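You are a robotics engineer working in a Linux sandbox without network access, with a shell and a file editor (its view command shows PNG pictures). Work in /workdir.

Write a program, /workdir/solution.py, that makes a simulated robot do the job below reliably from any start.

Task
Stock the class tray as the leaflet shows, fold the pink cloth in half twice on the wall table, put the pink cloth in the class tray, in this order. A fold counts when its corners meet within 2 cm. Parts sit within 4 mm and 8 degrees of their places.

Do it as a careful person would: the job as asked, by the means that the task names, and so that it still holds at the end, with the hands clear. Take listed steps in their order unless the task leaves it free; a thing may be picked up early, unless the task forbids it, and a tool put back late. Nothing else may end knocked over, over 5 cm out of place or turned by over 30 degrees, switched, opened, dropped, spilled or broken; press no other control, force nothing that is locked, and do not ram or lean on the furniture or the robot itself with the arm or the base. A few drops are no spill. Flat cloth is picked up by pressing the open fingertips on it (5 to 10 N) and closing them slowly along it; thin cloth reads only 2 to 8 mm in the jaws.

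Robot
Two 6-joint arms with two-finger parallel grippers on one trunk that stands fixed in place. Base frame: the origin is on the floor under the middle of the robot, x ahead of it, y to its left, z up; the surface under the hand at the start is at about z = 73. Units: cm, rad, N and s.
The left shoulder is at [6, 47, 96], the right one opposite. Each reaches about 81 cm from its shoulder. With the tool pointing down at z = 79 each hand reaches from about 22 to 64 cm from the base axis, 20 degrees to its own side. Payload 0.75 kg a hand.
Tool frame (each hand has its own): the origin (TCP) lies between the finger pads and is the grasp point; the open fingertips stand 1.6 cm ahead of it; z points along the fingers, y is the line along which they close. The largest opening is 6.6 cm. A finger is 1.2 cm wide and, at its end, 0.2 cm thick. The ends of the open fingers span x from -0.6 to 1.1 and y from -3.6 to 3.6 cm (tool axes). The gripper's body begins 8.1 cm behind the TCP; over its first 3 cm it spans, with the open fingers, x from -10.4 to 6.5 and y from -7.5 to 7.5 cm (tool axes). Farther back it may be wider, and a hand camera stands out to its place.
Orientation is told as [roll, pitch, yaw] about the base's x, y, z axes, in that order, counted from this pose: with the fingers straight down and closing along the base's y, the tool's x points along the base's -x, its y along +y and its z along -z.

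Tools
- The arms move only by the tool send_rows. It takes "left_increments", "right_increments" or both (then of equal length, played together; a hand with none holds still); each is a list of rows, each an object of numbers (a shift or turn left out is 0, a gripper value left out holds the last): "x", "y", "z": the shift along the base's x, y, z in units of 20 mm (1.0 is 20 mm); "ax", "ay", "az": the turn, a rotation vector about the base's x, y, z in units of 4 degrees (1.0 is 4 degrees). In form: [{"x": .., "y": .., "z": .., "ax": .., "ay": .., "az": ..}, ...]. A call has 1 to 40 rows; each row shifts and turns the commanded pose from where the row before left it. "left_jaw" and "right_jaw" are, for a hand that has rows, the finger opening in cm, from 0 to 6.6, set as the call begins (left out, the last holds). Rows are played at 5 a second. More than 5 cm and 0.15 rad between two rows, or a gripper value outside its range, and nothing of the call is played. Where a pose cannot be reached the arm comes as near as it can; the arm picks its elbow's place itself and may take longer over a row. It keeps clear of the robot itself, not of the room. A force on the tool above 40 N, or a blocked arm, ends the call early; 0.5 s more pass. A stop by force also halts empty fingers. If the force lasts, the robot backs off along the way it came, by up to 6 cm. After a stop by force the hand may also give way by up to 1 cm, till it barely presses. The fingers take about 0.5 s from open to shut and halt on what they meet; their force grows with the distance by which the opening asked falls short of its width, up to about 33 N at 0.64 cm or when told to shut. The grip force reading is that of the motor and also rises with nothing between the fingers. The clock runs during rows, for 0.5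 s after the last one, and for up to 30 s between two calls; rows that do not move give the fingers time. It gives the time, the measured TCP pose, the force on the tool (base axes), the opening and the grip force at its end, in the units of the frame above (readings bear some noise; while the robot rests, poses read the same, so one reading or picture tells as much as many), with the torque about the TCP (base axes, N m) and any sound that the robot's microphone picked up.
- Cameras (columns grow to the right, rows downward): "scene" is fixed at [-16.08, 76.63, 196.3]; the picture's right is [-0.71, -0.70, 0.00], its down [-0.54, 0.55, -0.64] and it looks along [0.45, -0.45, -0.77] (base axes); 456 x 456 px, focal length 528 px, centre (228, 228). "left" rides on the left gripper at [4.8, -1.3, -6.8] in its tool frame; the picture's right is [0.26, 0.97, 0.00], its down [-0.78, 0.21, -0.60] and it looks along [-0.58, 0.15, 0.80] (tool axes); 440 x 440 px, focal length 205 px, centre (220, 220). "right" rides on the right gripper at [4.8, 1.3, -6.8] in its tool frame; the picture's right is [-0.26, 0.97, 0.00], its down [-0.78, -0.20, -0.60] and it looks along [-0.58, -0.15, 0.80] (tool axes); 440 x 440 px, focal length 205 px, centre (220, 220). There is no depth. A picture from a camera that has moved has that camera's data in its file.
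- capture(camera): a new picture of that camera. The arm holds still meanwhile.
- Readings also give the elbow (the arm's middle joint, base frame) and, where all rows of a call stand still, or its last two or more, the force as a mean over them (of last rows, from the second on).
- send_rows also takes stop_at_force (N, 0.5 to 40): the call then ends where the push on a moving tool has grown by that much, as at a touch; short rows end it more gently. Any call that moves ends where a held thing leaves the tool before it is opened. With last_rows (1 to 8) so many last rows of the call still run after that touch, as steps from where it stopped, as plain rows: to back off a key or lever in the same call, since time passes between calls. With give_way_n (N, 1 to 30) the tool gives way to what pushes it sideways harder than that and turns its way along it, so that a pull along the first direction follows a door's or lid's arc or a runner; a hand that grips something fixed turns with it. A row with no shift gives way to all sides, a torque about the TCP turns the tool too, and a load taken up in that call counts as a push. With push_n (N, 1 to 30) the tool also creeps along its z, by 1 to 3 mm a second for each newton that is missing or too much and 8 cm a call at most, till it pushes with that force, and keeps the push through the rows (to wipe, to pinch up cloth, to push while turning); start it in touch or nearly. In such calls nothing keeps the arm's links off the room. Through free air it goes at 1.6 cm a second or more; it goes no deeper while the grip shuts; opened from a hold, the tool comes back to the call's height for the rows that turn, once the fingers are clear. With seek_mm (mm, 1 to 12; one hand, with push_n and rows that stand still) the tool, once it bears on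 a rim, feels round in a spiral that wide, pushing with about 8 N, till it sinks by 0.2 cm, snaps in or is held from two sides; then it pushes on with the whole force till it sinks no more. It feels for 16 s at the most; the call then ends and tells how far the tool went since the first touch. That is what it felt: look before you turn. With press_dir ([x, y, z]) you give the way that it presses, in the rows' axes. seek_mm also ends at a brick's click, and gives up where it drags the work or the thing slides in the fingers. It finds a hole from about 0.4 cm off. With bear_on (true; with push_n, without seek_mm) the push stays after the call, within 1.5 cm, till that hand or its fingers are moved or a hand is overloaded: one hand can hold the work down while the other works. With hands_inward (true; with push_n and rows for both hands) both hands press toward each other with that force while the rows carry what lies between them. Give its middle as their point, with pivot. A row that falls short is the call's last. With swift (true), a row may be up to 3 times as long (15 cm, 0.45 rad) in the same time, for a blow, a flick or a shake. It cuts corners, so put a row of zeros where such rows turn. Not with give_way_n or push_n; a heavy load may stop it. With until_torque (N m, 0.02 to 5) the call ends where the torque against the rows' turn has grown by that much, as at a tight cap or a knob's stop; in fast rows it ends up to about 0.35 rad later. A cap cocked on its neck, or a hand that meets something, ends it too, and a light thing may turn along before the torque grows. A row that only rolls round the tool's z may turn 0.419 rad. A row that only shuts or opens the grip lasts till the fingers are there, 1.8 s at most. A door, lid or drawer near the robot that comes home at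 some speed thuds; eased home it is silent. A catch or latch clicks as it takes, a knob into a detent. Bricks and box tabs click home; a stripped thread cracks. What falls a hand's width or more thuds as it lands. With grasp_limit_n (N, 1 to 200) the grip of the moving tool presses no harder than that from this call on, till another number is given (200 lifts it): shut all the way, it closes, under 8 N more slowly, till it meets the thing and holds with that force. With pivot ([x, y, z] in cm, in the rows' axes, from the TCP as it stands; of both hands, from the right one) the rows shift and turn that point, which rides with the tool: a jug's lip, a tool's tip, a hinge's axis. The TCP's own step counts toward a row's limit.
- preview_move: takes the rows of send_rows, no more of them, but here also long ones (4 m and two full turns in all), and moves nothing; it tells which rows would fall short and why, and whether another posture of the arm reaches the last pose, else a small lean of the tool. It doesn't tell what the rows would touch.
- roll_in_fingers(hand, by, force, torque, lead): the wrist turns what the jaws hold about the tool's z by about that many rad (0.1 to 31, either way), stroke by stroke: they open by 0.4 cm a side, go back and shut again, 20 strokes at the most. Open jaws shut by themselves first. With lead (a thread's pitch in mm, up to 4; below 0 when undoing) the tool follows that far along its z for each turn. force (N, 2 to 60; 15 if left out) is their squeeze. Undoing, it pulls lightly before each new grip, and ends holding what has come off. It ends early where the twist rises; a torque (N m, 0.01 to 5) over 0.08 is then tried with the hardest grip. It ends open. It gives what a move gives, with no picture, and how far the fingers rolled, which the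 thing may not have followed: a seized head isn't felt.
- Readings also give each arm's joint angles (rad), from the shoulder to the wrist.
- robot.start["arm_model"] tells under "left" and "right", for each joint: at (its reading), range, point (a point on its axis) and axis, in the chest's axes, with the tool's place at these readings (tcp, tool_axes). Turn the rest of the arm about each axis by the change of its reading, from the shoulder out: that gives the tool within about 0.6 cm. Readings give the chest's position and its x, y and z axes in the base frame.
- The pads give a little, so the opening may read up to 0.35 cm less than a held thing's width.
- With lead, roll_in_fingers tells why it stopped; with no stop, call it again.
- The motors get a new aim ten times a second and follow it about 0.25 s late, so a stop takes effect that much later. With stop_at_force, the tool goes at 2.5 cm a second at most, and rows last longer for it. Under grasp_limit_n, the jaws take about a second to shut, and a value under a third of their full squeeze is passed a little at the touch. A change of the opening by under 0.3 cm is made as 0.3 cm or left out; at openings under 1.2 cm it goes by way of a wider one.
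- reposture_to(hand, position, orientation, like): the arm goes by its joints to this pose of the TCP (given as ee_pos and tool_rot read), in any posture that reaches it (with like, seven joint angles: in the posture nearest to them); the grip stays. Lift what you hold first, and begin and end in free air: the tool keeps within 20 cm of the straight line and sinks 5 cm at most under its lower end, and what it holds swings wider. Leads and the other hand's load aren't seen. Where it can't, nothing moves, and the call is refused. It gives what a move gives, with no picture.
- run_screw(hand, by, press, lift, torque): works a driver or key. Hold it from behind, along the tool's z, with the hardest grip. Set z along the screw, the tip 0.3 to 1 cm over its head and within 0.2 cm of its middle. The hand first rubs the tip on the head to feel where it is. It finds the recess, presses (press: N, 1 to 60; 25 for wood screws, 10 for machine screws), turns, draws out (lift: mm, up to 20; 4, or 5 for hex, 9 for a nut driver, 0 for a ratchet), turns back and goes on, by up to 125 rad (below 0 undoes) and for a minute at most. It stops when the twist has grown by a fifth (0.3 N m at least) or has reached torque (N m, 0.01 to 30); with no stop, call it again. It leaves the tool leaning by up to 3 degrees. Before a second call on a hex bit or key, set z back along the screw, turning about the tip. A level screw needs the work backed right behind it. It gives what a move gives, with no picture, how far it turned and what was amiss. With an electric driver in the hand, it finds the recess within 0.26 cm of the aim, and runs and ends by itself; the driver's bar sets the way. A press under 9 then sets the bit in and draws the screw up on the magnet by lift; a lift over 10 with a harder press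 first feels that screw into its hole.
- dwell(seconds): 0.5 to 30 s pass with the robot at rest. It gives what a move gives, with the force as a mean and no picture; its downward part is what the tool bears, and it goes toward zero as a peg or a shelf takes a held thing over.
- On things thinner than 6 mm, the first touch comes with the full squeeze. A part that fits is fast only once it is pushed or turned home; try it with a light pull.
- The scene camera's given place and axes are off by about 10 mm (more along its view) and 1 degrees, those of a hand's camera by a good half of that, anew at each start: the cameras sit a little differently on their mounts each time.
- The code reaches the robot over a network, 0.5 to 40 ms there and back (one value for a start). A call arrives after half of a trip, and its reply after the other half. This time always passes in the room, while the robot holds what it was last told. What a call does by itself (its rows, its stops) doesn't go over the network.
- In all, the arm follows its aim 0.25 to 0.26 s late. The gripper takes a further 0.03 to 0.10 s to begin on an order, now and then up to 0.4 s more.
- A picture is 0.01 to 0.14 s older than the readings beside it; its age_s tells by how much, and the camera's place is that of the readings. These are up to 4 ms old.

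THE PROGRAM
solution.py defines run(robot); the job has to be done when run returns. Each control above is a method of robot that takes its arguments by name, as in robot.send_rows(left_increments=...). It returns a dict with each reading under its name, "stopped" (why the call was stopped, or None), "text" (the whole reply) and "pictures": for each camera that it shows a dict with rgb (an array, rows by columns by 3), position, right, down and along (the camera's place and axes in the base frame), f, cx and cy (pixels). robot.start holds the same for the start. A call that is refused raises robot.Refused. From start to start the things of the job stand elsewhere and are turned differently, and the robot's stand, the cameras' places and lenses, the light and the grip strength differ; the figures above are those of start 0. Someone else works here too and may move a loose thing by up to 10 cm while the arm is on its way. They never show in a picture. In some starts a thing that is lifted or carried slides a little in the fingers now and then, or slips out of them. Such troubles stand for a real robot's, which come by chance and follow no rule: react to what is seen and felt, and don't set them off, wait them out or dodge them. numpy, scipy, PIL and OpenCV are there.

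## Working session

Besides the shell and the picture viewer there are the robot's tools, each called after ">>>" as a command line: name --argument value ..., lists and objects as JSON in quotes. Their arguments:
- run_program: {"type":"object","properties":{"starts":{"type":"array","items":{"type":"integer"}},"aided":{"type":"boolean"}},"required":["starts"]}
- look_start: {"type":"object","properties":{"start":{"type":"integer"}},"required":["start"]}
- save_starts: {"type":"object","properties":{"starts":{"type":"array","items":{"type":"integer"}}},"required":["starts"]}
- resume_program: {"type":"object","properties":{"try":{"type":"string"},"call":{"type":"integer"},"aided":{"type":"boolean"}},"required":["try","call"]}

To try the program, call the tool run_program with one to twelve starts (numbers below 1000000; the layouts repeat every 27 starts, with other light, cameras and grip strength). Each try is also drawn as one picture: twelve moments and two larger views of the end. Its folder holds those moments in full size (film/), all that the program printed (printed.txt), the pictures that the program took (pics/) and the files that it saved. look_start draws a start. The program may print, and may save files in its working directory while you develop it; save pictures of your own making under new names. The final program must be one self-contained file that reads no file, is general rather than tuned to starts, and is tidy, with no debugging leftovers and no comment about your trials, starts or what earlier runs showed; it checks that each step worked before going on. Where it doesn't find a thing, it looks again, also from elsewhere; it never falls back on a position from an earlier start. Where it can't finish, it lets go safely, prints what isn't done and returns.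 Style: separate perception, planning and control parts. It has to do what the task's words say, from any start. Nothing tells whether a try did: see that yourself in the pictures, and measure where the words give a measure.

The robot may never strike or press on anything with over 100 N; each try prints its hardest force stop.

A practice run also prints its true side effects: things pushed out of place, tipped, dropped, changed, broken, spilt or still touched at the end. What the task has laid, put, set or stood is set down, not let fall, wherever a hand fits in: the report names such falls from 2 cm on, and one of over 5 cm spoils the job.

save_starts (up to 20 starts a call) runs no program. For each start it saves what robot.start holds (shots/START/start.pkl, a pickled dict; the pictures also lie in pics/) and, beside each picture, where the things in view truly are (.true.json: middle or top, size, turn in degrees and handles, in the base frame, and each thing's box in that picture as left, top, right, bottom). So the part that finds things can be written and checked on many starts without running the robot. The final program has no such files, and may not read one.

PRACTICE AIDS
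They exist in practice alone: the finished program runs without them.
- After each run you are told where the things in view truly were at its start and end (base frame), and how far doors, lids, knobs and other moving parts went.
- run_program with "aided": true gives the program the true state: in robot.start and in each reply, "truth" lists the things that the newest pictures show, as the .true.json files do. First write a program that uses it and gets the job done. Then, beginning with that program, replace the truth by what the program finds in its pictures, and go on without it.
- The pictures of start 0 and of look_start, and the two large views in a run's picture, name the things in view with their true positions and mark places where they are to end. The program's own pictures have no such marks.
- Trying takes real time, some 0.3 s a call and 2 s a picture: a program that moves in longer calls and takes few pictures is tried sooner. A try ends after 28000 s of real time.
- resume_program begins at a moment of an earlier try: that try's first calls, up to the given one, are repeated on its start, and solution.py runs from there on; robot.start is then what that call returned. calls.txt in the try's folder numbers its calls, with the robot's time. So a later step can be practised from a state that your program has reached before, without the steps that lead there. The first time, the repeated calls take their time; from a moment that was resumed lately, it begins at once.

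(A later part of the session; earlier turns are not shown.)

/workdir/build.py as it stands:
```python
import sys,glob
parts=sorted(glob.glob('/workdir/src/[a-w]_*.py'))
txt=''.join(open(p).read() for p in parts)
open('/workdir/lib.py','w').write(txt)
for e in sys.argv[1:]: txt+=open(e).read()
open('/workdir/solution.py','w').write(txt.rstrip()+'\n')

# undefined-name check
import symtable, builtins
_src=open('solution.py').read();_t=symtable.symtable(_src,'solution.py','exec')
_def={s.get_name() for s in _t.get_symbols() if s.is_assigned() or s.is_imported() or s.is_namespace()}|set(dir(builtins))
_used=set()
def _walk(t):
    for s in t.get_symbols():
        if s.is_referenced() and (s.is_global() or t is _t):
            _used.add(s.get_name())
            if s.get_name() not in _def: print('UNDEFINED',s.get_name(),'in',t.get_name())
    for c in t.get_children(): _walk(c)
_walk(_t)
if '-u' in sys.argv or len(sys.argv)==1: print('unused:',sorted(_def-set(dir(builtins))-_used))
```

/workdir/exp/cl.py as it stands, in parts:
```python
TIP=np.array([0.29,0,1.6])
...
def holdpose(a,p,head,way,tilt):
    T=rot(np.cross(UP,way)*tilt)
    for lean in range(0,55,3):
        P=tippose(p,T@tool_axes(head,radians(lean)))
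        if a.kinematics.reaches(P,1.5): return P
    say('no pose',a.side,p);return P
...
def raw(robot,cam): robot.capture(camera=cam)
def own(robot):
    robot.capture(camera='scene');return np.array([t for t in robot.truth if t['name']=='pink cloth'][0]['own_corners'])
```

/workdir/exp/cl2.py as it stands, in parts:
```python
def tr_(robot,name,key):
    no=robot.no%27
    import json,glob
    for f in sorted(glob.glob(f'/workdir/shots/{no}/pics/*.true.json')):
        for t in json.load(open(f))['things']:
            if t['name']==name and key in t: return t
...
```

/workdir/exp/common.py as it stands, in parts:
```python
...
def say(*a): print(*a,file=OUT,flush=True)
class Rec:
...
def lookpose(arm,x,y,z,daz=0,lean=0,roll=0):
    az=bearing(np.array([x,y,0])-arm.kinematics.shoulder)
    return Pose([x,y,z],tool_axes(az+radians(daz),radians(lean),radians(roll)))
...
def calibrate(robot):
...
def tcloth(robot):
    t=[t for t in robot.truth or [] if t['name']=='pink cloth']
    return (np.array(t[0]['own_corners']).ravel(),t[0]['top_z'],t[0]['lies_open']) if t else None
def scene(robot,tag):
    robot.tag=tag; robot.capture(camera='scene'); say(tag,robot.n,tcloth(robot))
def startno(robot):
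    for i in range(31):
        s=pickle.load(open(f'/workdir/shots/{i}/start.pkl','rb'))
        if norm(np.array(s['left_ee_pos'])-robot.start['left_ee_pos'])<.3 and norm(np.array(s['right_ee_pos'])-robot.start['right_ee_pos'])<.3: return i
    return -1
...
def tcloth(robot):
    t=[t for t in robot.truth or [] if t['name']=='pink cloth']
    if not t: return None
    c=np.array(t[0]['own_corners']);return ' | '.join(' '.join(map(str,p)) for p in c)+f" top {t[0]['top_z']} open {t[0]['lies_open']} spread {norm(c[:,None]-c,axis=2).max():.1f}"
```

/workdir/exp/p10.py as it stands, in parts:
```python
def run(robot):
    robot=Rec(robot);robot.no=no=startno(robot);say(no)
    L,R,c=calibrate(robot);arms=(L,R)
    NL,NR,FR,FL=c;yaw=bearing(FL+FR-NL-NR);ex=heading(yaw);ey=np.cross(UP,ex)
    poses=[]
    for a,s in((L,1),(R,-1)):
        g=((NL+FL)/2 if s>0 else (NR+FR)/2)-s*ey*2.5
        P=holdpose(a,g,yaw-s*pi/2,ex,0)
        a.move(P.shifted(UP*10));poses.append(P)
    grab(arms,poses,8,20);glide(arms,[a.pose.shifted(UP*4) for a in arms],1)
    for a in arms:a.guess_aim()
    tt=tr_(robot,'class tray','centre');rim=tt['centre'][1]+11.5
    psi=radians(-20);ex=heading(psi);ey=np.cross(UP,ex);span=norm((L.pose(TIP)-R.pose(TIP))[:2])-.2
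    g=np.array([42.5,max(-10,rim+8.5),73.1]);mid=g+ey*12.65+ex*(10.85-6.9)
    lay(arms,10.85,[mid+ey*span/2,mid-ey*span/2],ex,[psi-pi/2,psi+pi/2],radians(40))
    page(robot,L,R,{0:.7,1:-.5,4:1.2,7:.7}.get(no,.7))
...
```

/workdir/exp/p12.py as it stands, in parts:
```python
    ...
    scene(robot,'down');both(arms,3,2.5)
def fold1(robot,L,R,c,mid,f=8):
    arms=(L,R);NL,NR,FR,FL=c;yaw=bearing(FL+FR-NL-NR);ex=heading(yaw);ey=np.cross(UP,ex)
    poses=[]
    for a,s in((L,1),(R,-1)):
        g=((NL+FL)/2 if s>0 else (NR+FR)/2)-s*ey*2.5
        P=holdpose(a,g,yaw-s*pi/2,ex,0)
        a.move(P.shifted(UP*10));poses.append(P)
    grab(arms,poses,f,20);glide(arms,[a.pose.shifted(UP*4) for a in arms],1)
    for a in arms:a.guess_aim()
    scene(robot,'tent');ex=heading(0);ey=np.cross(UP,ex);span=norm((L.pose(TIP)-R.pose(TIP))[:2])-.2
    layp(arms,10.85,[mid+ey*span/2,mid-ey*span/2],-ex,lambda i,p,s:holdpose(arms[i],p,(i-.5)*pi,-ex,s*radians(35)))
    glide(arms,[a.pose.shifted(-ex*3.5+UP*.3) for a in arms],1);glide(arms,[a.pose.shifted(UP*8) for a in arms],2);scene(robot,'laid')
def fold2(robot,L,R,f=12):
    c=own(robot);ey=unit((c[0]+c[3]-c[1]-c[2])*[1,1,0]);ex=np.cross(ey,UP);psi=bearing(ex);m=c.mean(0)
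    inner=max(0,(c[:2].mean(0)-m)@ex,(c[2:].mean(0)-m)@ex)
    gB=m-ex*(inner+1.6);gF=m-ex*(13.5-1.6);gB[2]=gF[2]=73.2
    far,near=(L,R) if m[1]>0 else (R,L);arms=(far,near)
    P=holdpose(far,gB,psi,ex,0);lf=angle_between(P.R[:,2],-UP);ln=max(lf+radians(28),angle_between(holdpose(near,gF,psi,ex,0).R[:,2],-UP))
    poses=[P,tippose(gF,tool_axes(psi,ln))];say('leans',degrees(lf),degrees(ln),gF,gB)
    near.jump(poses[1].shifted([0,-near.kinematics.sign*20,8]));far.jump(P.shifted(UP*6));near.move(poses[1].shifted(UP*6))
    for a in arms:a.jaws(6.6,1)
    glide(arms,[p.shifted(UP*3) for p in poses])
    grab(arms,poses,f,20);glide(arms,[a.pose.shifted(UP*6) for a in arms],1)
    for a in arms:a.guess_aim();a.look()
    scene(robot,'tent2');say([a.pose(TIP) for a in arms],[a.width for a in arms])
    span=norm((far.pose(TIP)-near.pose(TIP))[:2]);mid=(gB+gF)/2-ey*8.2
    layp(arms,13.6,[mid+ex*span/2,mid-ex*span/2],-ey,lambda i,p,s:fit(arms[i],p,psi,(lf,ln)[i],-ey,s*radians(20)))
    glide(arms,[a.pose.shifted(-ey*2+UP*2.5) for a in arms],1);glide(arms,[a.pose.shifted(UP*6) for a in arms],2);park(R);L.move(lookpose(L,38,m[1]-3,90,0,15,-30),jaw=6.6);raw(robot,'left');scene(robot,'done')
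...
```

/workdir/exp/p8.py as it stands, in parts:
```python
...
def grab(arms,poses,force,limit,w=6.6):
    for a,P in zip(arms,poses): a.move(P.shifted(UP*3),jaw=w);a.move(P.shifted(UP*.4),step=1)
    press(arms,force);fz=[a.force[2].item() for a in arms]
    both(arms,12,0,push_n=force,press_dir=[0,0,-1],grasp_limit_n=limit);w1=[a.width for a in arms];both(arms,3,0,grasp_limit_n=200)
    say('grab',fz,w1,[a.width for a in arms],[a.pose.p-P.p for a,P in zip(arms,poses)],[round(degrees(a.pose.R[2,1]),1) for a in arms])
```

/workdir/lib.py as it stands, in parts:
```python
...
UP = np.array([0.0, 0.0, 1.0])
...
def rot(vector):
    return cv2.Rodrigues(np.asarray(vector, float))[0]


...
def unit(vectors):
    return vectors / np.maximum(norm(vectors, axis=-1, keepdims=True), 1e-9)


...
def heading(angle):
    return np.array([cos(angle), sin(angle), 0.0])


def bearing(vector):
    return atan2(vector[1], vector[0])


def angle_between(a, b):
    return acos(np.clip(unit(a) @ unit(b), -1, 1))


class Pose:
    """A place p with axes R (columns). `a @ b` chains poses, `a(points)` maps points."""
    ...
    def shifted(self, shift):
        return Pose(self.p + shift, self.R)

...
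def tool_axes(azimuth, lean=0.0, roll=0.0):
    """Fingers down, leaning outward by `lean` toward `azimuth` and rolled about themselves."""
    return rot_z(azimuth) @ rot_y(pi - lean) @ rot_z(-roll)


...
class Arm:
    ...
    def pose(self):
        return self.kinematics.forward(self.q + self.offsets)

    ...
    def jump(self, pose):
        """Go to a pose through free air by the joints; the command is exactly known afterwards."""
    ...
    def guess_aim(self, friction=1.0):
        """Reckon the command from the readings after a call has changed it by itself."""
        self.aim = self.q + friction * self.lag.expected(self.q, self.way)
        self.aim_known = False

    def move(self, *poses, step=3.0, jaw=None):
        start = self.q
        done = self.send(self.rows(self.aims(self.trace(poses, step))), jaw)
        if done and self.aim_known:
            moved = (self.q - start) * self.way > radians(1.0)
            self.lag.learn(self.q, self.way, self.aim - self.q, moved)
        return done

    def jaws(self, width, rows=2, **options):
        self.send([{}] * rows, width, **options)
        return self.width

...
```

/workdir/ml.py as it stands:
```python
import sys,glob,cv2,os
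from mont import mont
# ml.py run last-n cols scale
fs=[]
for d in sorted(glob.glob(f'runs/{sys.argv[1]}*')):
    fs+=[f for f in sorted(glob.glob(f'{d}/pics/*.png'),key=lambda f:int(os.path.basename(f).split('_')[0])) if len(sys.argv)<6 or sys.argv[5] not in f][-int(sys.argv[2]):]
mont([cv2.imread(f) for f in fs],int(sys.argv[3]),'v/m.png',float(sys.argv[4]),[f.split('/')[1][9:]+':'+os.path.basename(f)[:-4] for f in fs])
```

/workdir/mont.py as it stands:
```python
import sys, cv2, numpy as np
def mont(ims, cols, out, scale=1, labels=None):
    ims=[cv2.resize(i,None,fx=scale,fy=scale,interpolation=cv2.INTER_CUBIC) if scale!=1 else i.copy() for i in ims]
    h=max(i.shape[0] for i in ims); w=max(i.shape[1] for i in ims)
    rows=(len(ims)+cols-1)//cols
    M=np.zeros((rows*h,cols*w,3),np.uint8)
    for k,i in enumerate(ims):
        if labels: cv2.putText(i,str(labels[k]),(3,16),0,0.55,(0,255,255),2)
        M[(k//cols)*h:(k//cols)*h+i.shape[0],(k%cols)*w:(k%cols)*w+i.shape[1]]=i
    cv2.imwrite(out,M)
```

>>> run_program --starts '[0,1,4,7]' --aided true

```text
start 0: the program ran to its end; ended at 119 s after 88 calls; force stops 1, the hardest at 40 N; side effects: none; picture: runs/031_start0/film.png
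truly, at the start (base frame, cm): class tray middle [53.4, -29.7, 76.4], turned -93.0 degrees; ribbon spool middle [43.7, 37.9, 74.5], turned 152.0 degrees; ribbon spool middle [48.1, 51.1, 74.2], turned -62.0 degrees; ribbon spool middle [45.3, 25.8, 73.9], turned 90.0 degrees; ribbon spool middle [36.4, 48.5, 74.4], turned -161.0 degrees; ribbon spool middle [73.2, 49.2, 73.9], turned -35.0 degrees; stamen tube middle [35.3, 34.2, 76.4], turned -33.0 degrees; stamen tube middle [38.0, 26.5, 73.9], turned 175.0 degrees; stamen tube middle [51.9, 33.8, 77.0], turned -110.0 degrees; stamen tube middle [72.5, 34.0, 76.4], turned -66.0 degrees; tint pot middle [57.7, 36.3, 75.7], turned -70.0 degrees; tint pot middle [59.5, 43.9, 75.7], turned 123.0 degrees; pink cloth middle [49.1, 2.8, 73.1], its own corners [[35.4, 19.5, 73.1], [35.0, -13.7, 73.1], [62.6, -13.5, 73.1], [63.2, 18.7, 73.1]], 98% lying open; wall table top [56.0, 5.0, 73.0], turned -90.0 degrees; class tray top [47.6, -29.4, 73.5], turned -93.0 degrees
truly, at the end (base frame, cm): class tray middle [53.4, -29.7, 76.4], turned -93.0 degrees; ribbon spool middle [43.7, 37.9, 74.5], turned 152.0 degrees; ribbon spool middle [48.1, 51.1, 74.2], turned -62.0 degrees; ribbon spool middle [45.3, 25.8, 73.9], turned 90.0 degrees; ribbon spool middle [36.4, 48.5, 74.4], turned -161.0 degrees; ribbon spool middle [73.2, 49.2, 73.9], turned -35.0 degrees; stamen tube middle [35.3, 34.2, 76.4], turned -33.0 degrees; stamen tube middle [38.0, 26.5, 73.9], turned 175.0 degrees; stamen tube middle [51.9, 33.8, 77.0], turned -110.0 degrees; stamen tube middle [72.5, 34.0, 76.4], turned -66.0 degrees; tint pot middle [57.7, 36.3, 75.7], turned -70.0 degrees; tint pot middle [59.5, 43.9, 75.7], turned 123.0 degrees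; pink cloth middle [44.9, 8.4, 74.7], its own corners [[49.4, 19.2, 73.1], [49.2, -9.1, 73.1], [49.6, 12.0, 73.1], [47.0, 13.8, 73.8]], 27% lying open; wall table top [56.0, 5.0, 73.0], turned -90.0 degrees; class tray top [47.6, -29.4, 73.5], turned -93.0 degrees; leaflet middle [72.6, 7.3, 87.7], turned -88.0 degrees

start 1: the program ran to its end; ended at 127 s after 88 calls; force stops 0; side effects: none; picture: runs/031_start1/film.png
truly, at the start (base frame, cm): class tray middle [58.3, -30.8, 76.4], turned -88.0 degrees; ribbon spool middle [35.8, 43.5, 74.3], turned 88.0 degrees; ribbon spool middle [53.8, 51.9, 73.9], turned 106.0 degrees; ribbon spool middle [40.4, 51.0, 74.2], turned -170.0 degrees; ribbon spool middle [48.6, 32.9, 74.5], turned -166.0 degrees; ribbon spool middle [40.9, 26.0, 73.9], turned -171.0 degrees; stamen tube middle [75.9, 39.3, 76.4], turned 57.0 degrees; stamen tube middle [56.9, 26.5, 73.9], turned 169.0 degrees; stamen tube middle [60.5, 52.0, 76.4], turned 2.0 degrees; stamen tube middle [47.2, 26.2, 76.4], turned -57.0 degrees; tint pot middle [74.5, 48.4, 75.1], turned 117.0 degrees; tint pot middle [53.3, 39.5, 75.7], turned 139.0 degrees; pink cloth middle [51.6, 3.7, 73.1], its own corners [[36.9, 19.6, 73.1], [38.5, -13.7, 73.1], [66.3, -11.8, 73.4], [64.8, 20.3, 73.1]], 100% lying open; wall table top [56.0, 5.0, 73.0], turned -90.0 degrees; class tray top [52.6, -31.0, 73.5], turned -88.0 degrees; parts board middle [52.2, 39.5, 74.1], turned -90.0 degrees
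truly, at the end (base frame, cm): class tray middle [58.3, -30.8, 76.4], turned -88.0 degrees; ribbon spool middle [35.8, 43.5, 74.3], turned 88.0 degrees; ribbon spool middle [53.8, 51.9, 73.9], turned 106.0 degrees; ribbon spool middle [40.4, 51.0, 74.2], turned -170.0 degrees; ribbon spool middle [48.6, 32.9, 74.5], turned -166.0 degrees; ribbon spool middle [40.9, 26.0, 73.9], turned -171.0 degrees; stamen tube middle [75.9, 39.3, 76.4], turned 57.0 degrees; stamen tube middle [56.9, 26.5, 73.9], turned 169.0 degrees; stamen tube middle [60.5, 52.0, 76.4], turned 2.0 degrees; stamen tube middle [47.2, 26.2, 76.4], turned -57.0 degrees; tint pot middle [74.5, 48.4, 75.1], turned 117.0 degrees; tint pot middle [53.3, 39.5, 75.7], turned 139.0 degrees; pink cloth middle [43.8, 0.5, 74.0], its own corners [[51.8, 8.4, 73.1], [47.9, 4.8, 73.9], [50.7, 5.3, 73.1], [51.6, 7.1, 73.3]], 24% lying open; wall table top [56.0, 5.0, 73.0], turned -90.0 degrees; class tray top [52.6, -31.0, 73.5], turned -88.0 degrees; leaflet middle [72.0, 7.3, 87.7], turned -90.0 degrees

start 4: the program ran to its end; ended at 119 s after 88 calls; force stops 1, the hardest at 40 N; side effects: none; picture: runs/031_start4/film.png
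truly, at the start (base frame, cm): class tray middle [55.1, -29.8, 76.4], turned -89.0 degrees; ribbon spool middle [72.6, 33.5, 73.9], turned -86.0 degrees; ribbon spool middle [46.5, 51.0, 74.2], turned -174.0 degrees; ribbon spool middle [37.5, 48.3, 74.5], turned 25.0 degrees; ribbon spool middle [55.9, 44.5, 74.5], turned 57.0 degrees; ribbon spool middle [55.8, 30.5, 74.5], turned 140.0 degrees; stamen tube middle [56.1, 36.4, 77.0], turned -92.0 degrees; stamen tube middle [64.4, 52.2, 76.4], turned 81.0 degrees; stamen tube middle [33.4, 34.4, 76.4], turned 56.0 degrees; stamen tube middle [57.7, 52.2, 76.4], turned 152.0 degrees; tint pot middle [73.7, 43.4, 75.1], turned -152.0 degrees; tint pot middle [72.5, 52.7, 75.1], turned -40.0 degrees; pink cloth middle [48.2, 8.0, 73.1], its own corners [[34.5, 24.7, 73.1], [34.1, -8.5, 73.1], [61.8, -8.3, 73.1], [62.3, 23.9, 73.1]], 98% lying open; wall table top [56.0, 5.0, 73.0], turned -90.0 degrees; class tray top [49.4, -29.9, 73.5], turned -89.0 degrees
truly, at the end (base frame, cm): class tray middle [55.1, -29.8, 76.4], turned -89.0 degrees; ribbon spool middle [72.6, 33.5, 73.9], turned -86.0 degrees; ribbon spool middle [46.5, 51.0, 74.2], turned -174.0 degrees; ribbon spool middle [37.5, 48.3, 74.5], turned 25.0 degrees; ribbon spool middle [55.9, 44.5, 74.5], turned 57.0 degrees; ribbon spool middle [55.8, 30.5, 74.5], turned 140.0 degrees; stamen tube middle [56.1, 36.4, 77.0], turned -92.0 degrees; stamen tube middle [64.4, 52.2, 76.4], turned 81.0 degrees; stamen tube middle [33.4, 34.4, 76.4], turned 56.0 degrees; stamen tube middle [57.7, 52.2, 76.4], turned 152.0 degrees; tint pot middle [73.7, 43.4, 75.1], turned -152.0 degrees; tint pot middle [72.5, 52.7, 75.1], turned -40.0 degrees; pink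 cloth middle [44.5, 9.1, 74.1], its own corners [[50.8, 10.7, 73.1], [50.3, 12.1, 73.1], [51.3, 10.0, 73.1], [46.5, 12.6, 73.1]], 21% lying open; wall table top [56.0, 5.0, 73.0], turned -90.0 degrees; class tray top [49.4, -29.9, 73.5], turned -89.0 degrees; leaflet middle [72.5, 6.7, 87.7], turned -91.0 degrees

start 7: the program ran to its end; ended at 122 s after 88 calls; force stops 1, the hardest at 40 N; side effects: none; picture: runs/031_start7/film.png
truly, at the start (base frame, cm): class tray middle [54.5, -26.7, 76.4], turned -91.0 degrees; ribbon spool middle [42.5, 40.8, 74.5], turned -166.0 degrees; ribbon spool middle [68.8, 44.5, 73.9], turned -164.0 degrees; ribbon spool middle [32.8, 49.5, 74.5], turned 48.0 degrees; ribbon spool middle [31.1, 57.0, 73.9], turned -33.0 degrees; ribbon spool middle [52.8, 47.0, 74.5], turned -5.0 degrees; stamen tube middle [53.0, 30.0, 76.4], turned -48.0 degrees; stamen tube middle [38.2, 56.5, 76.4], turned -63.0 degrees; stamen tube middle [51.9, 41.3, 77.0], turned -133.0 degrees; stamen tube middle [69.1, 54.1, 76.4], turned -60.0 degrees; tint pot middle [43.9, 56.0, 75.1], turned -10.0 degrees; tint pot middle [46.6, 31.4, 74.3], turned 5.0 degrees; pink cloth middle [42.4, 10.4, 73.1], its own corners [[28.1, 26.6, 73.1], [28.8, -6.6, 73.1], [56.5, -5.4, 73.1], [56.0, 26.7, 73.1]], 98% lying open; wall table top [51.1, 10.0, 73.0], turned -90.0 degrees; class tray top [48.8, -26.6, 73.5], turned -91.0 degrees; parts board middle [47.2, 44.5, 74.1], turned -90.0 degrees
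truly, at the end (base frame, cm): class tray middle [54.5, -26.7, 76.4], turned -91.0 degrees; ribbon spool middle [42.5, 40.8, 74.5], turned -166.0 degrees; ribbon spool middle [68.8, 44.5, 73.9], turned -164.0 degrees; ribbon spool middle [32.8, 49.5, 74.5], turned 48.0 degrees; ribbon spool middle [31.1, 57.0, 73.9], turned -33.0 degrees; ribbon spool middle [52.8, 47.0, 74.5], turned -5.0 degrees; stamen tube middle [53.0, 30.0, 76.4], turned -48.0 degrees; stamen tube middle [38.2, 56.5, 76.4], turned -63.0 degrees; stamen tube middle [51.9, 41.3, 77.0], turned -133.0 degrees; stamen tube middle [69.1, 54.1, 76.4], turned -60.0 degrees; tint pot middle [43.9, 56.0, 75.1], turned -10.0 degrees; tint pot middle [46.6, 31.4, 74.3], turned 5.0 degrees; pink cloth middle [41.9, 3.0, 73.5], its own corners [[45.7, 12.4, 73.1], [48.6, 11.1, 73.3], [51.9, 8.1, 73.1], [46.9, 11.0, 73.2]], 29% lying open; wall table top [51.1, 10.0, 73.0], turned -90.0 degrees; class tray top [48.8, -26.6, 73.5], turned -91.0 degrees; leaflet middle [67.4, 8.0, 87.7], turned -88.0 degrees
```

```bash
cd /workdir; for d in runs/031*; do tail -n +3 $d/out.txt | cut -c1-150; done; python ml.py 031 3 6 0.62 scene
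```

```text
grab [11.7, 11.6] [0.22, 0.25] [0.19, 0.22] [array([ 0.3 , -0.02, -0.07]), array([ 0.72,  0.64, -0.12])] [0.2, -0.2]
tent 45 39.9 20.1 73.1 | 39.3 -13.8 73.1 | 58.6 -14.1 73.1 | 59.7 19.2 73.1 top 77.7 open 0.75 spread 39.0
hang 49 50.5 19.6 75.8 | 48.5 -13.6 76.5 | 51.1 -14.6 78.1 | 51.3 18.6 75.7 top 88.6 open 0.14 spread 34.3
down 51 47.5 19.9 73.1 | 46.9 -14.0 73.1 | 45.7 -14.6 73.1 | 47.9 18.7 73.1 top 75.8 open 0.45 spread 34.5
laid 55 47.5 19.9 73.1 | 47.0 -14.0 73.1 | 46.1 -14.5 73.2 | 47.9 18.7 73.1 top 75.5 open 0.47 spread 34.4
leans 2.999999999999923 30.999999999999922 [35.23  2.93 73.2 ] [45.42  2.58 73.2 ]
STOP 70 stopped in row 1 (right hand): the force on the tool passed its limit at 40 N (the readings are from after the stop); the commanded pose is no
grab [15.7, 16.5] [1.24, 3.56] [0.87, 0.0] [array([ 0.29, -0.27,  0.06]), array([ 0.12,  0.19, -0.15])] [0.0, -0.7]
tent2 75 49.2 17.6 73.1 | 48.4 -12.5 73.1 | 50.7 -10.3 73.1 | 53.0 11.1 73.1 top 81.5 open 0.44 spread 30.1
[array([46.39,  1.69, 79.97]), array([35.51,  2.94, 78.85])] [0.87, 0.0]
hang 79 49.4 19.2 73.1 | 50.2 -9.4 73.1 | 49.2 12.8 74.8 | 48.9 13.9 76.0 top 91.2 open 0.2 spread 28.6
short left ht_elbow: [14.79, -20.22, 107.81]
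left joints allow a turn about the tool's z of: [3.665, -2.269]
right joints allow a turn about the tool's z of: [1.571, -4.363]
chest position: [-0.01, -0.01, 96.0]
chest axes: [[1.0, 0.0, 0.0], [0.0, 1.0, 0.0], [0.0, 0.0, 1.0]]
stops so far: 1, the hardest at 40 N
short right ht_elbow: [14.79, -20.22, 107.81]
left joints allow a turn about the tool's z of: [3.665, -2.269]
right joints allow a turn about the tool's z of: [1.571, -4.363]
chest position: [-0.01, -0.01, 96.0]
chest axes: [[1.0, 0.0, 0.0], [0.0, 1.0, 0.0], [0.0, 0.0, 1.0]]
stops so far: 1, the hardest at 40 N
down 81 49.4 19.2 73.1 | 49.3 -9.2 73.1 | 49.7 12.3 73.1 | 48.0 13.8 73.2 top 87.0 open 0.25 spread 28.4
done 88 49.4 19.2 73.1 | 49.2 -9.1 73.1 | 49.6 12.0 73.1 | 47.0 13.8 73.8 top 80.3 open 0.27 spread 28.3
grab [13.1, 12.2] [0.22, 0.22] [0.21, 0.22] [array([ 0.7 , -0.39,  0.11]), array([ 0.41,  0.52, -0.05])] [0.3, -0.1]
tent 45 41.4 20.5 73.1 | 42.0 -13.4 73.1 | 62.7 -12.9 73.1 | 61.7 20.6 73.1 top 77.3 open 0.78 spread 39.6
hang 49 50.3 19.3 75.9 | 47.5 -12.8 76.5 | 48.8 -13.4 76.1 | 51.6 18.4 75.8 top 88.5 open 0.15 spread 32.7
down 51 47.6 19.9 73.1 | 45.8 -12.3 73.1 | 47.4 -14.2 73.1 | 48.0 19.0 73.1 top 76.1 open 0.45 spread 34.1
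laid 55 47.7 19.9 73.1 | 46.1 -12.4 73.1 | 47.8 -14.3 73.1 | 48.0 19.0 73.1 top 75.6 open 0.47 spread 34.2
leans 2.999999999999923 30.999999999999922 [35.5   3.38 73.2 ] [45.28  3.11 73.2 ]
grab [14.9, 17.2] [0.29, 0.01] [0.27, 0.01] [array([ 0.72, -0.89,  0.15]), array([ 0.23, -0.32,  0.16])] [-0.5, 0.3]
tent2 75 50.1 15.9 73.1 | 48.1 -9.1 73.1 | 50.3 -10.2 73.1 | 50.6 14.4 73.2 top 79.9 open 0.38 spread 26.1
[array([46.19,  2.18, 77.43]), array([35.77,  3.07, 78.09])] [0.27, 0.0]
hang 79 50.7 13.5 74.4 | 47.2 11.2 76.5 | 50.4 11.1 75.9 | 50.2 13.8 76.5 top 91.9 open 0.09 spread 4.7
down 81 51.9 8.3 73.1 | 47.9 4.8 73.9 | 50.7 5.3 73.1 | 51.6 7.0 73.3 top 77.3 open 0.22 spread 5.4
done 88 51.8 8.4 73.1 | 47.9 4.8 73.9 | 50.7 5.3 73.1 | 51.6 7.1 73.3 top 77.2 open 0.24 spread 5.4
grab [11.4, 10.8] [0.23, 0.23] [0.2, 0.2] [array([ 0.34, -0.11, -0.01]), array([ 0.27,  0.24, -0.01])] [0.4, -0.2]
tent 45 38.8 25.4 73.1 | 37.7 -8.5 73.1 | 58.3 -8.9 73.1 | 58.7 24.4 73.1 top 77.3 open 0.77 spread 39.5
hang 49 51.4 19.9 75.9 | 51.1 -13.7 75.8 | 51.5 -13.4 75.9 | 51.9 19.1 75.9 top 88.2 open 0.13 spread 33.6
down 51 47.6 20.4 73.1 | 47.5 -13.5 73.1 | 47.7 -13.4 73.1 | 47.7 19.8 73.2 top 75.9 open 0.45 spread 33.9
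laid 55 47.7 20.3 73.1 | 47.5 -13.5 73.1 | 47.7 -13.4 73.1 | 47.8 19.8 73.1 top 75.7 open 0.46 spread 33.8
leans 2.999999999999923 30.999999999999922 [35.78  3.35 73.2 ] [46.    3.31 73.2 ]
STOP 70 stopped in row 1 (right hand): the force on the tool passed its limit at 40 N (the readings are from after the stop); the commanded pose is no
grab [14.0, 16.2] [4.45, 5.69] [0.23, 0.0] [array([ 0.71, -0.61,  0.1 ]), array([ 0.2 , -0.07,  0.17])] [0.0, -0.1]
tent2 75 50.7 16.2 73.1 | 52.2 -8.2 73.1 | 52.7 -7.9 73.1 | 51.7 13.8 73.1 top 81.5 open 0.38 spread 24.4
[array([47.58,  2.16, 79.46]), array([36.08,  3.07, 79.38])] [0.23, 0.0]
hang 79 50.4 11.4 73.1 | 50.1 12.3 75.9 | 51.6 11.6 76.8 | 47.0 11.5 74.6 top 91.5 open 0.1 spread 5.1
short left 
right_elbow: [15.11, -20.2, 107.6]
left joints allow a turn about the tool's z of: [3.84, -2.094]
right joints allow a turn about the tool's z of: [1.571, -4.363]
chest position: [-0.0, 0.01, 95.97]
chest axes: [[1.0, 0.0, 0.0], [0.0, 1.0, 0.0], [0.0, 0.0, 1.0]]
stops so far: 1, the hardest at 40 N
short right 
right_elbow: [15.11, -20.2, 107.6]
left joints allow a turn about the tool's z of: [3.84, -2.094]
right joints allow a turn about the tool's z of: [1.571, -4.363]
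chest position: [-0.0, 0.01, 95.97]
chest axes: [[1.0, 0.0, 0.0], [0.0, 1.0, 0.0], [0.0, 0.0, 1.0]]
stops so far: 1, the hardest at 40 N
down 81 50.7 10.7 73.1 | 50.3 11.9 73.1 | 51.4 10.5 73.1 | 46.6 12.5 73.1 top 87.2 open 0.13 spread 5.2
done 88 50.8 10.7 73.1 | 50.3 12.1 73.1 | 51.3 10.0 73.1 | 46.5 12.6 73.1 top 76.9 open 0.21 spread 5.5
grab [16.6, 10.6] [0.22, 0.22] [0.22, 0.22] [array([ 0.27, -0.01,  0.14]), array([0.28, 0.76, 0.06])] [0.4, -0.2]
tent 45 32.8 27.8 73.1 | 32.5 -6.1 73.1 | 52.8 -5.8 73.1 | 52.2 27.4 73.1 top 77.9 open 0.76 spread 39.1
hang 49 49.0 21.3 75.9 | 48.4 -12.0 76.3 | 50.0 -11.5 76.2 | 49.7 20.6 75.8 top 88.3 open 0.14 spread 33.3
down 51 46.0 21.7 73.1 | 46.4 -12.2 73.1 | 46.5 -12.1 73.1 | 46.1 21.1 73.1 top 75.7 open 0.46 spread 33.9
laid 55 46.0 21.7 73.1 | 46.5 -12.2 73.1 | 46.6 -12.1 73.1 | 46.3 21.1 73.1 top 75.2 open 0.47 spread 33.9
leans 0.0 28.0 [34.45  4.48 73.2 ] [44.65  4.6  73.2 ]
STOP 70 stopped in row 1 (right hand): the force on the tool passed its limit at 40 N (the readings are from after the stop); the commanded pose is no
grab [14.7, 16.4] [0.25, 0.18] [0.25, 0.18] [array([ 0.16, -0.55,  0.24]), array([0.13, 0.58, 0.25])] [-0.2, 0.3]
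tent2 75 48.7 15.8 73.1 | 48.3 -8.2 73.1 | 50.7 -5.9 73.1 | 49.6 14.1 73.1 top 83.2 open 0.36 spread 24.0
[array([45.38,  3.15, 80.11]), array([34.92,  5.54, 79.79])] [0.25, 0.18]
hang 79 45.3 14.7 74.0 | 48.0 13.3 74.2 | 50.5 14.5 77.1 | 47.6 15.2 76.7 top 92.8 open 0.07 spread 6.1
down 81 45.7 12.4 73.1 | 48.6 11.1 73.3 | 51.9 8.1 73.1 | 46.9 11.0 73.2 top 77.4 open 0.27 spread 7.5
done 88 45.7 12.4 73.1 | 48.6 11.1 73.3 | 51.9 8.1 73.1 | 46.9 11.0 73.2 top 75.8 open 0.29 spread 7.5
```

View /workdir/v/m.png

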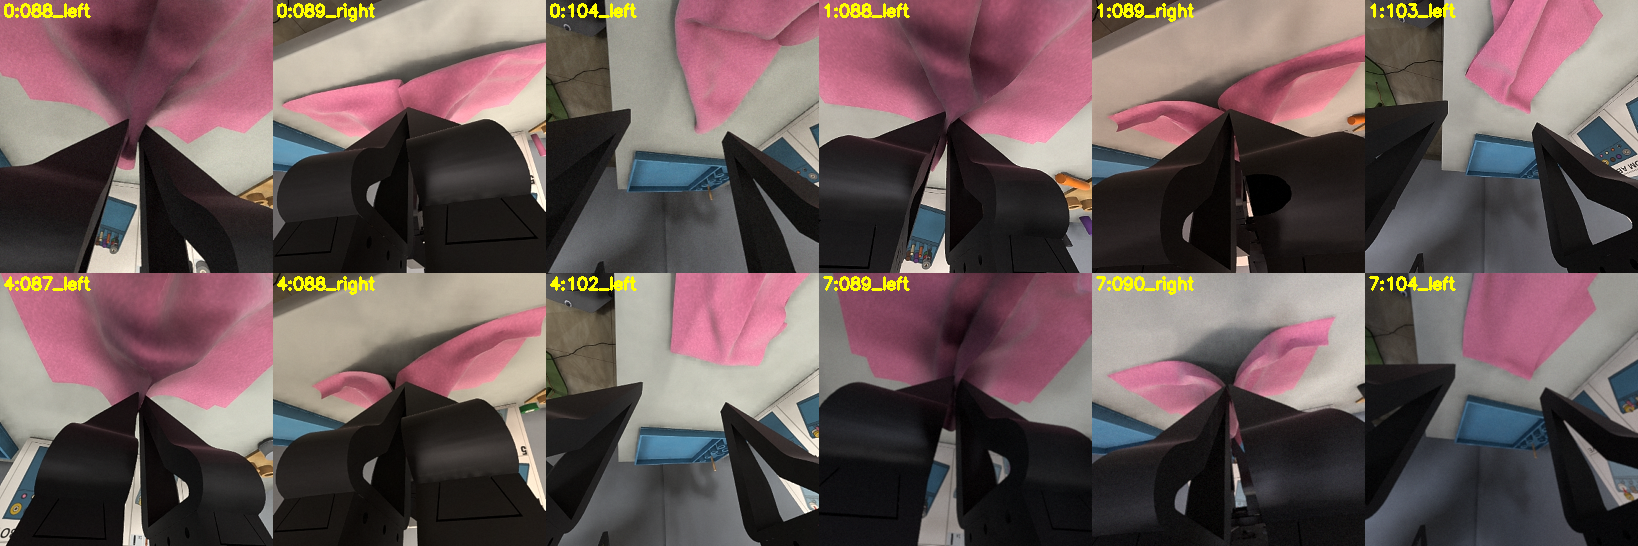

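```bash
cd /workdir; python - <<'E'
s=open('exp/p12.py').read()
a=s.index('def fold2')
s=s[:a]
s=s.replace("def fold1(robot,L,R,c,mid,f=8):","def fold1(robot,L,R,c,mid,psi=0,f=6,lim=6):").replace("grab(arms,poses,f,20)","grab(arms,poses,f,lim)").replace("ex=heading(0);ey","ex=heading(psi);ey").replace("(i-.5)*pi,-ex","psi+(i-.5)*pi,-ex")
open('exp/f1.py','w').write(s)
E
cat > exp/p13.py <<'E'
def run(robot):
    robot=Rec(robot);robot.no=no=startno(robot);say(no)
    L,R,c=calibrate(robot)
    rim=tr_(robot,'class tray','centre')['centre'][1]+11.5
    psi=radians(-10);ex=heading(psi);ey=np.cross(UP,ex)
    g=np.array([41.5,max(-9,rim+8.5),73.1]);fold1(robot,L,R,c,g+ey*12.65-ex*3.9,psi)
    page(robot,L,R,*{0:(6.6,.7),1:(5,.5),4:(6.6,.3),7:(5,.5)}.get(no,(6.6,.7)))
def fine(a,P,step=1):
    a.guess_aim();a.move(P,step=step)
def page(robot,L,R,w,tab):
    c=own(robot);ey=unit((c[0]+c[3]-c[1]-c[2])*[1,1,0]);ex=np.cross(ey,UP);psi=bearing(ex)
    end=c[1:3].mean(0);end=end+ey*((c[1:3]-end)@ey).max()
    g=end-ex*6.2+ey*(w/2+tab);g[2]=73.2
    R.jump(lookpose(R,g[0]-6,g[1]-8,90,0,25,0));R.jaws(6.6,1)
    P=holdpose(L,g,psi,ex,0);L.jump(P.shifted(UP*8));say('lean',degrees(angle_between(P.R[:,2],-UP)))
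    grab([L],[P],12,12,w)
    L.move(L.pose.shifted(UP*4),step=1);L.guess_aim();raw(robot,'right');say('4',L.width,tcloth(robot))
    side=0
    def Q(d,z,t,lean,local=TIP):
        T=rot(-ex*radians(t))@tool_axes(psi,radians(lean));return Pose(g+ey*d+ex*side+UP*(z-.2)-T@local,T)
    l0=degrees(angle_between(P.R[:,2],-UP))
    L.move(Q(2,6,10,l0*.8),Q(6,8.5,20,l0*.5),step=1);L.guess_aim();R.move(lookpose(R,g[0]-7,g[1]+6,88,-5,35,0));raw(robot,'right');say('up',L.width,tcloth(robot))
    L.move(Q(11,9,35,l0*.3),Q(15,7.5,45,10),step=1);L.guess_aim();raw(robot,'right');c=own(robot);say('over',tcloth(robot));left=(c[0]+c[3])/2;reach=(left-g)@ey-w-tab;side=(left-g)@ex-6.2
    L.move(Q(reach-2,4.5,45,5),Q(reach,2,45,5),step=1);L.guess_aim();raw(robot,'right');say('down',L.pose(TIP),tcloth(robot))
    for o,t in ((1.5,40),(3.5,25),(6.6,0)):L.move(Q(reach+o/3,1.6 if t else 1.3,t,5,[.29,o/2,1.6]),jaw=o,step=1)
    fine(L,Q(reach+2.2,1.2,0,5,[.29,3.3,1.6]));raw(robot,'right');say('open',L.pose(TIP),tcloth(robot))
    L.move(Q(reach+8.5,1.2,0,5,[.29,3.3,1.6]),step=.6);raw(robot,'right');say('half',L.pose(TIP),tcloth(robot))
    L.move(Q(reach+16,1.4,0,5,[.29,3.3,1.6]),step=.6);L.move(L.pose.shifted(UP*8));R.move(lookpose(R,g[0]-2,g[1]+12,92,0,25,0));raw(robot,'right');scene(robot,'done')
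E
python build.py exp/common.py exp/cl.py exp/cl2.py exp/p8.py exp/f1.py exp/p13.py
```

```text
UNDEFINED SRC in resumed
```

>>> run_program --starts '[0,1,4,7]' --aided true

```text
start 0: the program crashed; ended at 84 s after 59 calls; force stops 0; side effects: none; picture: runs/032_start0/film.png
truly, at the start (base frame, cm): class tray middle [53.4, -29.7, 76.4], turned -93.0 degrees; ribbon spool middle [43.7, 37.9, 74.5], turned 152.0 degrees; ribbon spool middle [48.1, 51.1, 74.2], turned -62.0 degrees; ribbon spool middle [45.3, 25.8, 73.9], turned 90.0 degrees; ribbon spool middle [36.4, 48.5, 74.4], turned -161.0 degrees; ribbon spool middle [73.2, 49.2, 73.9], turned -35.0 degrees; stamen tube middle [35.3, 34.2, 76.4], turned -33.0 degrees; stamen tube middle [38.0, 26.5, 73.9], turned 175.0 degrees; stamen tube middle [51.9, 33.8, 77.0], turned -110.0 degrees; stamen tube middle [72.5, 34.0, 76.4], turned -66.0 degrees; tint pot middle [57.7, 36.3, 75.7], turned -70.0 degrees; tint pot middle [59.5, 43.9, 75.7], turned 123.0 degrees; pink cloth middle [49.1, 2.8, 73.1], its own corners [[35.4, 19.5, 73.1], [35.0, -13.7, 73.1], [62.6, -13.5, 73.1], [63.2, 18.7, 73.1]], 98% lying open; wall table top [56.0, 5.0, 73.0], turned -90.0 degrees; class tray top [47.6, -29.4, 73.5], turned -93.0 degrees
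truly, at the end (base frame, cm): class tray middle [53.4, -29.7, 76.4], turned -93.0 degrees; ribbon spool middle [43.7, 37.9, 74.5], turned 152.0 degrees; ribbon spool middle [48.1, 51.1, 74.2], turned -62.0 degrees; ribbon spool middle [45.3, 25.8, 73.9], turned 90.0 degrees; ribbon spool middle [36.4, 48.5, 74.4], turned -161.0 degrees; ribbon spool middle [73.2, 49.2, 73.9], turned -35.0 degrees; stamen tube middle [35.3, 34.2, 76.4], turned -33.0 degrees; stamen tube middle [38.0, 26.5, 73.9], turned 175.0 degrees; stamen tube middle [51.9, 33.8, 77.0], turned -110.0 degrees; stamen tube middle [72.5, 34.0, 76.4], turned -66.0 degrees; tint pot middle [57.7, 36.3, 75.7], turned -70.0 degrees; tint pot middle [59.5, 43.9, 75.7], turned 123.0 degrees; pink cloth middle [44.5, 3.6, 73.3], its own corners [[53.3, 19.4, 73.1], [47.2, -14.0, 73.1], [47.4, -14.0, 73.1], [53.5, 18.7, 73.1]], 48% lying open; wall table top [56.0, 5.0, 73.0], turned -90.0 degrees; class tray top [47.6, -29.4, 73.5], turned -93.0 degrees; parts board middle [52.2, 39.5, 74.1], turned -90.0 degrees
Traceback (most recent call last):
  File "solution.py", line 828, in run
    page(robot,L,R,*{0:(6.6,.7),1:(5,.5),4:(6.6,.3),7:(5,.5)}.get(no,(6.6,.7)))
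    ~~~~^^^^^^^^^^^^^^^^^^^^^^^^^^^^^^^^^^^^^^^^^^^^^^^^^^^^^^^^^^^^^^^^^^^^^^^
  File "solution.py", line 836, in page
    P=holdpose(L,g,psi,ex,0);L.jump(P.shifted(UP*8));say('lean',degrees(angle_between(P.R[:,2],-UP)))
                             ~~~~~~^^^^^^^^^^^^^^^^^
  File "solution.py", line 519, in jump
    self.take(self.robot.reposture_to(hand=self.side, position=goal.p.tolist(), orientation=orientation.tolist(),
              ~~~~~~~~~~~~~~~~~~~~~~~^^^^^^^^^^^^^^^^^^^^^^^^^^^^^^^^^^^^^^^^^^^^^^^^^^^^^^^^^^^^^^^^^^^^^^^^^^^^
  File "solution.py", line 625, in call
    r=getattr(s.r,name)(**k); s.n+=1
Refused: it found no way there; nothing moved

start 1: the program crashed; ended at 84 s after 59 calls; force stops 0; side effects: none; picture: runs/032_start1/film.png
truly, at the start (base frame, cm): class tray middle [58.3, -30.8, 76.4], turned -88.0 degrees; ribbon spool middle [35.8, 43.5, 74.3], turned 88.0 degrees; ribbon spool middle [53.8, 51.9, 73.9], turned 106.0 degrees; ribbon spool middle [40.4, 51.0, 74.2], turned -170.0 degrees; ribbon spool middle [48.6, 32.9, 74.5], turned -166.0 degrees; ribbon spool middle [40.9, 26.0, 73.9], turned -171.0 degrees; stamen tube middle [75.9, 39.3, 76.4], turned 57.0 degrees; stamen tube middle [56.9, 26.5, 73.9], turned 169.0 degrees; stamen tube middle [60.5, 52.0, 76.4], turned 2.0 degrees; stamen tube middle [47.2, 26.2, 76.4], turned -57.0 degrees; tint pot middle [74.5, 48.4, 75.1], turned 117.0 degrees; tint pot middle [53.3, 39.5, 75.7], turned 139.0 degrees; pink cloth middle [51.6, 3.7, 73.1], its own corners [[36.9, 19.6, 73.1], [38.5, -13.7, 73.1], [66.3, -11.8, 73.4], [64.8, 20.3, 73.1]], 100% lying open; wall table top [56.0, 5.0, 73.0], turned -90.0 degrees; class tray top [52.6, -31.0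, 73.5], turned -88.0 degrees; parts board middle [52.2, 39.5, 74.1], turned -90.0 degrees
truly, at the end (base frame, cm): class tray middle [58.3, -30.8, 76.4], turned -88.0 degrees; ribbon spool middle [35.8, 43.5, 74.3], turned 88.0 degrees; ribbon spool middle [53.8, 51.9, 73.9], turned 106.0 degrees; ribbon spool middle [40.4, 51.0, 74.2], turned -170.0 degrees; ribbon spool middle [48.6, 32.9, 74.5], turned -166.0 degrees; ribbon spool middle [40.9, 26.0, 73.9], turned -171.0 degrees; stamen tube middle [75.9, 39.3, 76.4], turned 57.0 degrees; stamen tube middle [56.9, 26.5, 73.9], turned 169.0 degrees; stamen tube middle [60.5, 52.0, 76.4], turned 2.0 degrees; stamen tube middle [47.2, 26.2, 76.4], turned -57.0 degrees; tint pot middle [74.5, 48.4, 75.1], turned 117.0 degrees; tint pot middle [53.3, 39.5, 75.7], turned 139.0 degrees; pink cloth middle [44.7, 3.1, 73.3], its own corners [[53.6, 18.7, 73.1], [47.2, -14.6, 73.1], [47.7, -14.3, 73.1], [53.7, 18.3, 73.1]], 48% lying open; wall table top [56.0, 5.0, 73.0], turned -90.0 degrees; class tray top [52.6, -31.0, 73.5], turned -88.0 degrees; parts board middle [52.2, 39.5, 74.1], turned -90.0 degrees
Traceback (most recent call last):
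  File "solution.py", line 828, in run
    page(robot,L,R,*{0:(6.6,.7),1:(5,.5),4:(6.6,.3),7:(5,.5)}.get(no,(6.6,.7)))
    ~~~~^^^^^^^^^^^^^^^^^^^^^^^^^^^^^^^^^^^^^^^^^^^^^^^^^^^^^^^^^^^^^^^^^^^^^^^
  File "solution.py", line 836, in page
    P=holdpose(L,g,psi,ex,0);L.jump(P.shifted(UP*8));say('lean',degrees(angle_between(P.R[:,2],-UP)))
                             ~~~~~~^^^^^^^^^^^^^^^^^
  File "solution.py", line 519, in jump
    self.take(self.robot.reposture_to(hand=self.side, position=goal.p.tolist(), orientation=orientation.tolist(),
              ~~~~~~~~~~~~~~~~~~~~~~~^^^^^^^^^^^^^^^^^^^^^^^^^^^^^^^^^^^^^^^^^^^^^^^^^^^^^^^^^^^^^^^^^^^^^^^^^^^^
  File "solution.py", line 625, in call
    r=getattr(s.r,name)(**k); s.n+=1
Refused: it found no way there; nothing moved

start 4: the program crashed; ended at 85 s after 59 calls; force stops 0; side effects: none; picture: runs/032_start4/film.png
truly, at the start (base frame, cm): class tray middle [55.1, -29.8, 76.4], turned -89.0 degrees; ribbon spool middle [72.6, 33.5, 73.9], turned -86.0 degrees; ribbon spool middle [46.5, 51.0, 74.2], turned -174.0 degrees; ribbon spool middle [37.5, 48.3, 74.5], turned 25.0 degrees; ribbon spool middle [55.9, 44.5, 74.5], turned 57.0 degrees; ribbon spool middle [55.8, 30.5, 74.5], turned 140.0 degrees; stamen tube middle [56.1, 36.4, 77.0], turned -92.0 degrees; stamen tube middle [64.4, 52.2, 76.4], turned 81.0 degrees; stamen tube middle [33.4, 34.4, 76.4], turned 56.0 degrees; stamen tube middle [57.7, 52.2, 76.4], turned 152.0 degrees; tint pot middle [73.7, 43.4, 75.1], turned -152.0 degrees; tint pot middle [72.5, 52.7, 75.1], turned -40.0 degrees; pink cloth middle [48.2, 8.0, 73.1], its own corners [[34.5, 24.7, 73.1], [34.1, -8.5, 73.1], [61.8, -8.3, 73.1], [62.3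, 23.9, 73.1]], 98% lying open; wall table top [56.0, 5.0, 73.0], turned -90.0 degrees; class tray top [49.4, -29.9, 73.5], turned -89.0 degrees
truly, at the end (base frame, cm): class tray middle [55.1, -29.8, 76.4], turned -89.0 degrees; ribbon spool middle [72.6, 33.5, 73.9], turned -86.0 degrees; ribbon spool middle [46.5, 51.0, 74.2], turned -174.0 degrees; ribbon spool middle [37.5, 48.3, 74.5], turned 25.0 degrees; ribbon spool middle [55.9, 44.5, 74.5], turned 57.0 degrees; ribbon spool middle [55.8, 30.5, 74.5], turned 140.0 degrees; stamen tube middle [56.1, 36.4, 77.0], turned -92.0 degrees; stamen tube middle [64.4, 52.2, 76.4], turned 81.0 degrees; stamen tube middle [33.4, 34.4, 76.4], turned 56.0 degrees; stamen tube middle [57.7, 52.2, 76.4], turned 152.0 degrees; tint pot middle [73.7, 43.4, 75.1], turned -152.0 degrees; tint pot middle [72.5, 52.7, 75.1], turned -40.0 degrees; pink cloth middle [44.9, 3.4, 73.3], its own corners [[53.9, 19.0, 73.1], [47.3, -14.2, 73.1], [47.4, -14.1, 73.1], [53.8, 18.3, 73.1]], 47% lying open; wall table top [56.0, 5.0, 73.0], turned -90.0 degrees; class tray top [49.4, -29.9, 73.5], turned -89.0 degrees; parts board middle [52.2, 39.5, 74.1], turned -90.0 degrees
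Traceback (most recent call last):
  File "solution.py", line 828, in run
    page(robot,L,R,*{0:(6.6,.7),1:(5,.5),4:(6.6,.3),7:(5,.5)}.get(no,(6.6,.7)))
    ~~~~^^^^^^^^^^^^^^^^^^^^^^^^^^^^^^^^^^^^^^^^^^^^^^^^^^^^^^^^^^^^^^^^^^^^^^^
  File "solution.py", line 836, in page
    P=holdpose(L,g,psi,ex,0);L.jump(P.shifted(UP*8));say('lean',degrees(angle_between(P.R[:,2],-UP)))
                             ~~~~~~^^^^^^^^^^^^^^^^^
  File "solution.py", line 519, in jump
    self.take(self.robot.reposture_to(hand=self.side, position=goal.p.tolist(), orientation=orientation.tolist(),
              ~~~~~~~~~~~~~~~~~~~~~~~^^^^^^^^^^^^^^^^^^^^^^^^^^^^^^^^^^^^^^^^^^^^^^^^^^^^^^^^^^^^^^^^^^^^^^^^^^^^
  File "solution.py", line 625, in call
    r=getattr(s.r,name)(**k); s.n+=1
Refused: it found no way there; nothing moved

start 7: the program crashed; ended at 85 s after 59 calls; force stops 0; side effects: none; picture: runs/032_start7/film.png
truly, at the start (base frame, cm): class tray middle [54.5, -26.7, 76.4], turned -91.0 degrees; ribbon spool middle [42.5, 40.8, 74.5], turned -166.0 degrees; ribbon spool middle [68.8, 44.5, 73.9], turned -164.0 degrees; ribbon spool middle [32.8, 49.5, 74.5], turned 48.0 degrees; ribbon spool middle [31.1, 57.0, 73.9], turned -33.0 degrees; ribbon spool middle [52.8, 47.0, 74.5], turned -5.0 degrees; stamen tube middle [53.0, 30.0, 76.4], turned -48.0 degrees; stamen tube middle [38.2, 56.5, 76.4], turned -63.0 degrees; stamen tube middle [51.9, 41.3, 77.0], turned -133.0 degrees; stamen tube middle [69.1, 54.1, 76.4], turned -60.0 degrees; tint pot middle [43.9, 56.0, 75.1], turned -10.0 degrees; tint pot middle [46.6, 31.4, 74.3], turned 5.0 degrees; pink cloth middle [42.4, 10.4, 73.1], its own corners [[28.1, 26.6, 73.1], [28.8, -6.6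, 73.1], [56.5, -5.4, 73.1], [56.0, 26.7, 73.1]], 98% lying open; wall table top [51.1, 10.0, 73.0], turned -90.0 degrees; class tray top [48.8, -26.6, 73.5], turned -91.0 degrees; parts board middle [47.2, 44.5, 74.1], turned -90.0 degrees
truly, at the end (base frame, cm): class tray middle [54.5, -26.7, 76.4], turned -91.0 degrees; ribbon spool middle [42.5, 40.8, 74.5], turned -166.0 degrees; ribbon spool middle [68.8, 44.5, 73.9], turned -164.0 degrees; ribbon spool middle [32.8, 49.5, 74.5], turned 48.0 degrees; ribbon spool middle [31.1, 57.0, 73.9], turned -33.0 degrees; ribbon spool middle [52.8, 47.0, 74.5], turned -5.0 degrees; stamen tube middle [53.0, 30.0, 76.4], turned -48.0 degrees; stamen tube middle [38.2, 56.5, 76.4], turned -63.0 degrees; stamen tube middle [51.9, 41.3, 77.0], turned -133.0 degrees; stamen tube middle [69.1, 54.1, 76.4], turned -60.0 degrees; tint pot middle [43.9, 56.0, 75.1], turned -10.0 degrees; tint pot middle [46.6, 31.4, 74.3], turned 5.0 degrees; pink cloth middle [44.4, 5.6, 73.3], its own corners [[53.1, 21.5, 73.1], [47.5, -11.9, 73.1], [47.5, -11.8, 73.1], [53.1, 21.0, 73.1]], 48% lying open; wall table top [51.1, 10.0, 73.0], turned -90.0 degrees; class tray top [48.8, -26.6, 73.5], turned -91.0 degrees; parts board middle [47.2, 44.5, 74.1], turned -90.0 degrees
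Traceback (most recent call last):
  File "solution.py", line 828, in run
    page(robot,L,R,*{0:(6.6,.7),1:(5,.5),4:(6.6,.3),7:(5,.5)}.get(no,(6.6,.7)))
    ~~~~^^^^^^^^^^^^^^^^^^^^^^^^^^^^^^^^^^^^^^^^^^^^^^^^^^^^^^^^^^^^^^^^^^^^^^^
  File "solution.py", line 836, in page
    P=holdpose(L,g,psi,ex,0);L.jump(P.shifted(UP*8));say('lean',degrees(angle_between(P.R[:,2],-UP)))
                             ~~~~~~^^^^^^^^^^^^^^^^^
  File "solution.py", line 519, in jump
    self.take(self.robot.reposture_to(hand=self.side, position=goal.p.tolist(), orientation=orientation.tolist(),
              ~~~~~~~~~~~~~~~~~~~~~~~^^^^^^^^^^^^^^^^^^^^^^^^^^^^^^^^^^^^^^^^^^^^^^^^^^^^^^^^^^^^^^^^^^^^^^^^^^^^
  File "solution.py", line 625, in call
    r=getattr(s.r,name)(**k); s.n+=1
Refused: it found no way there; nothing moved
```

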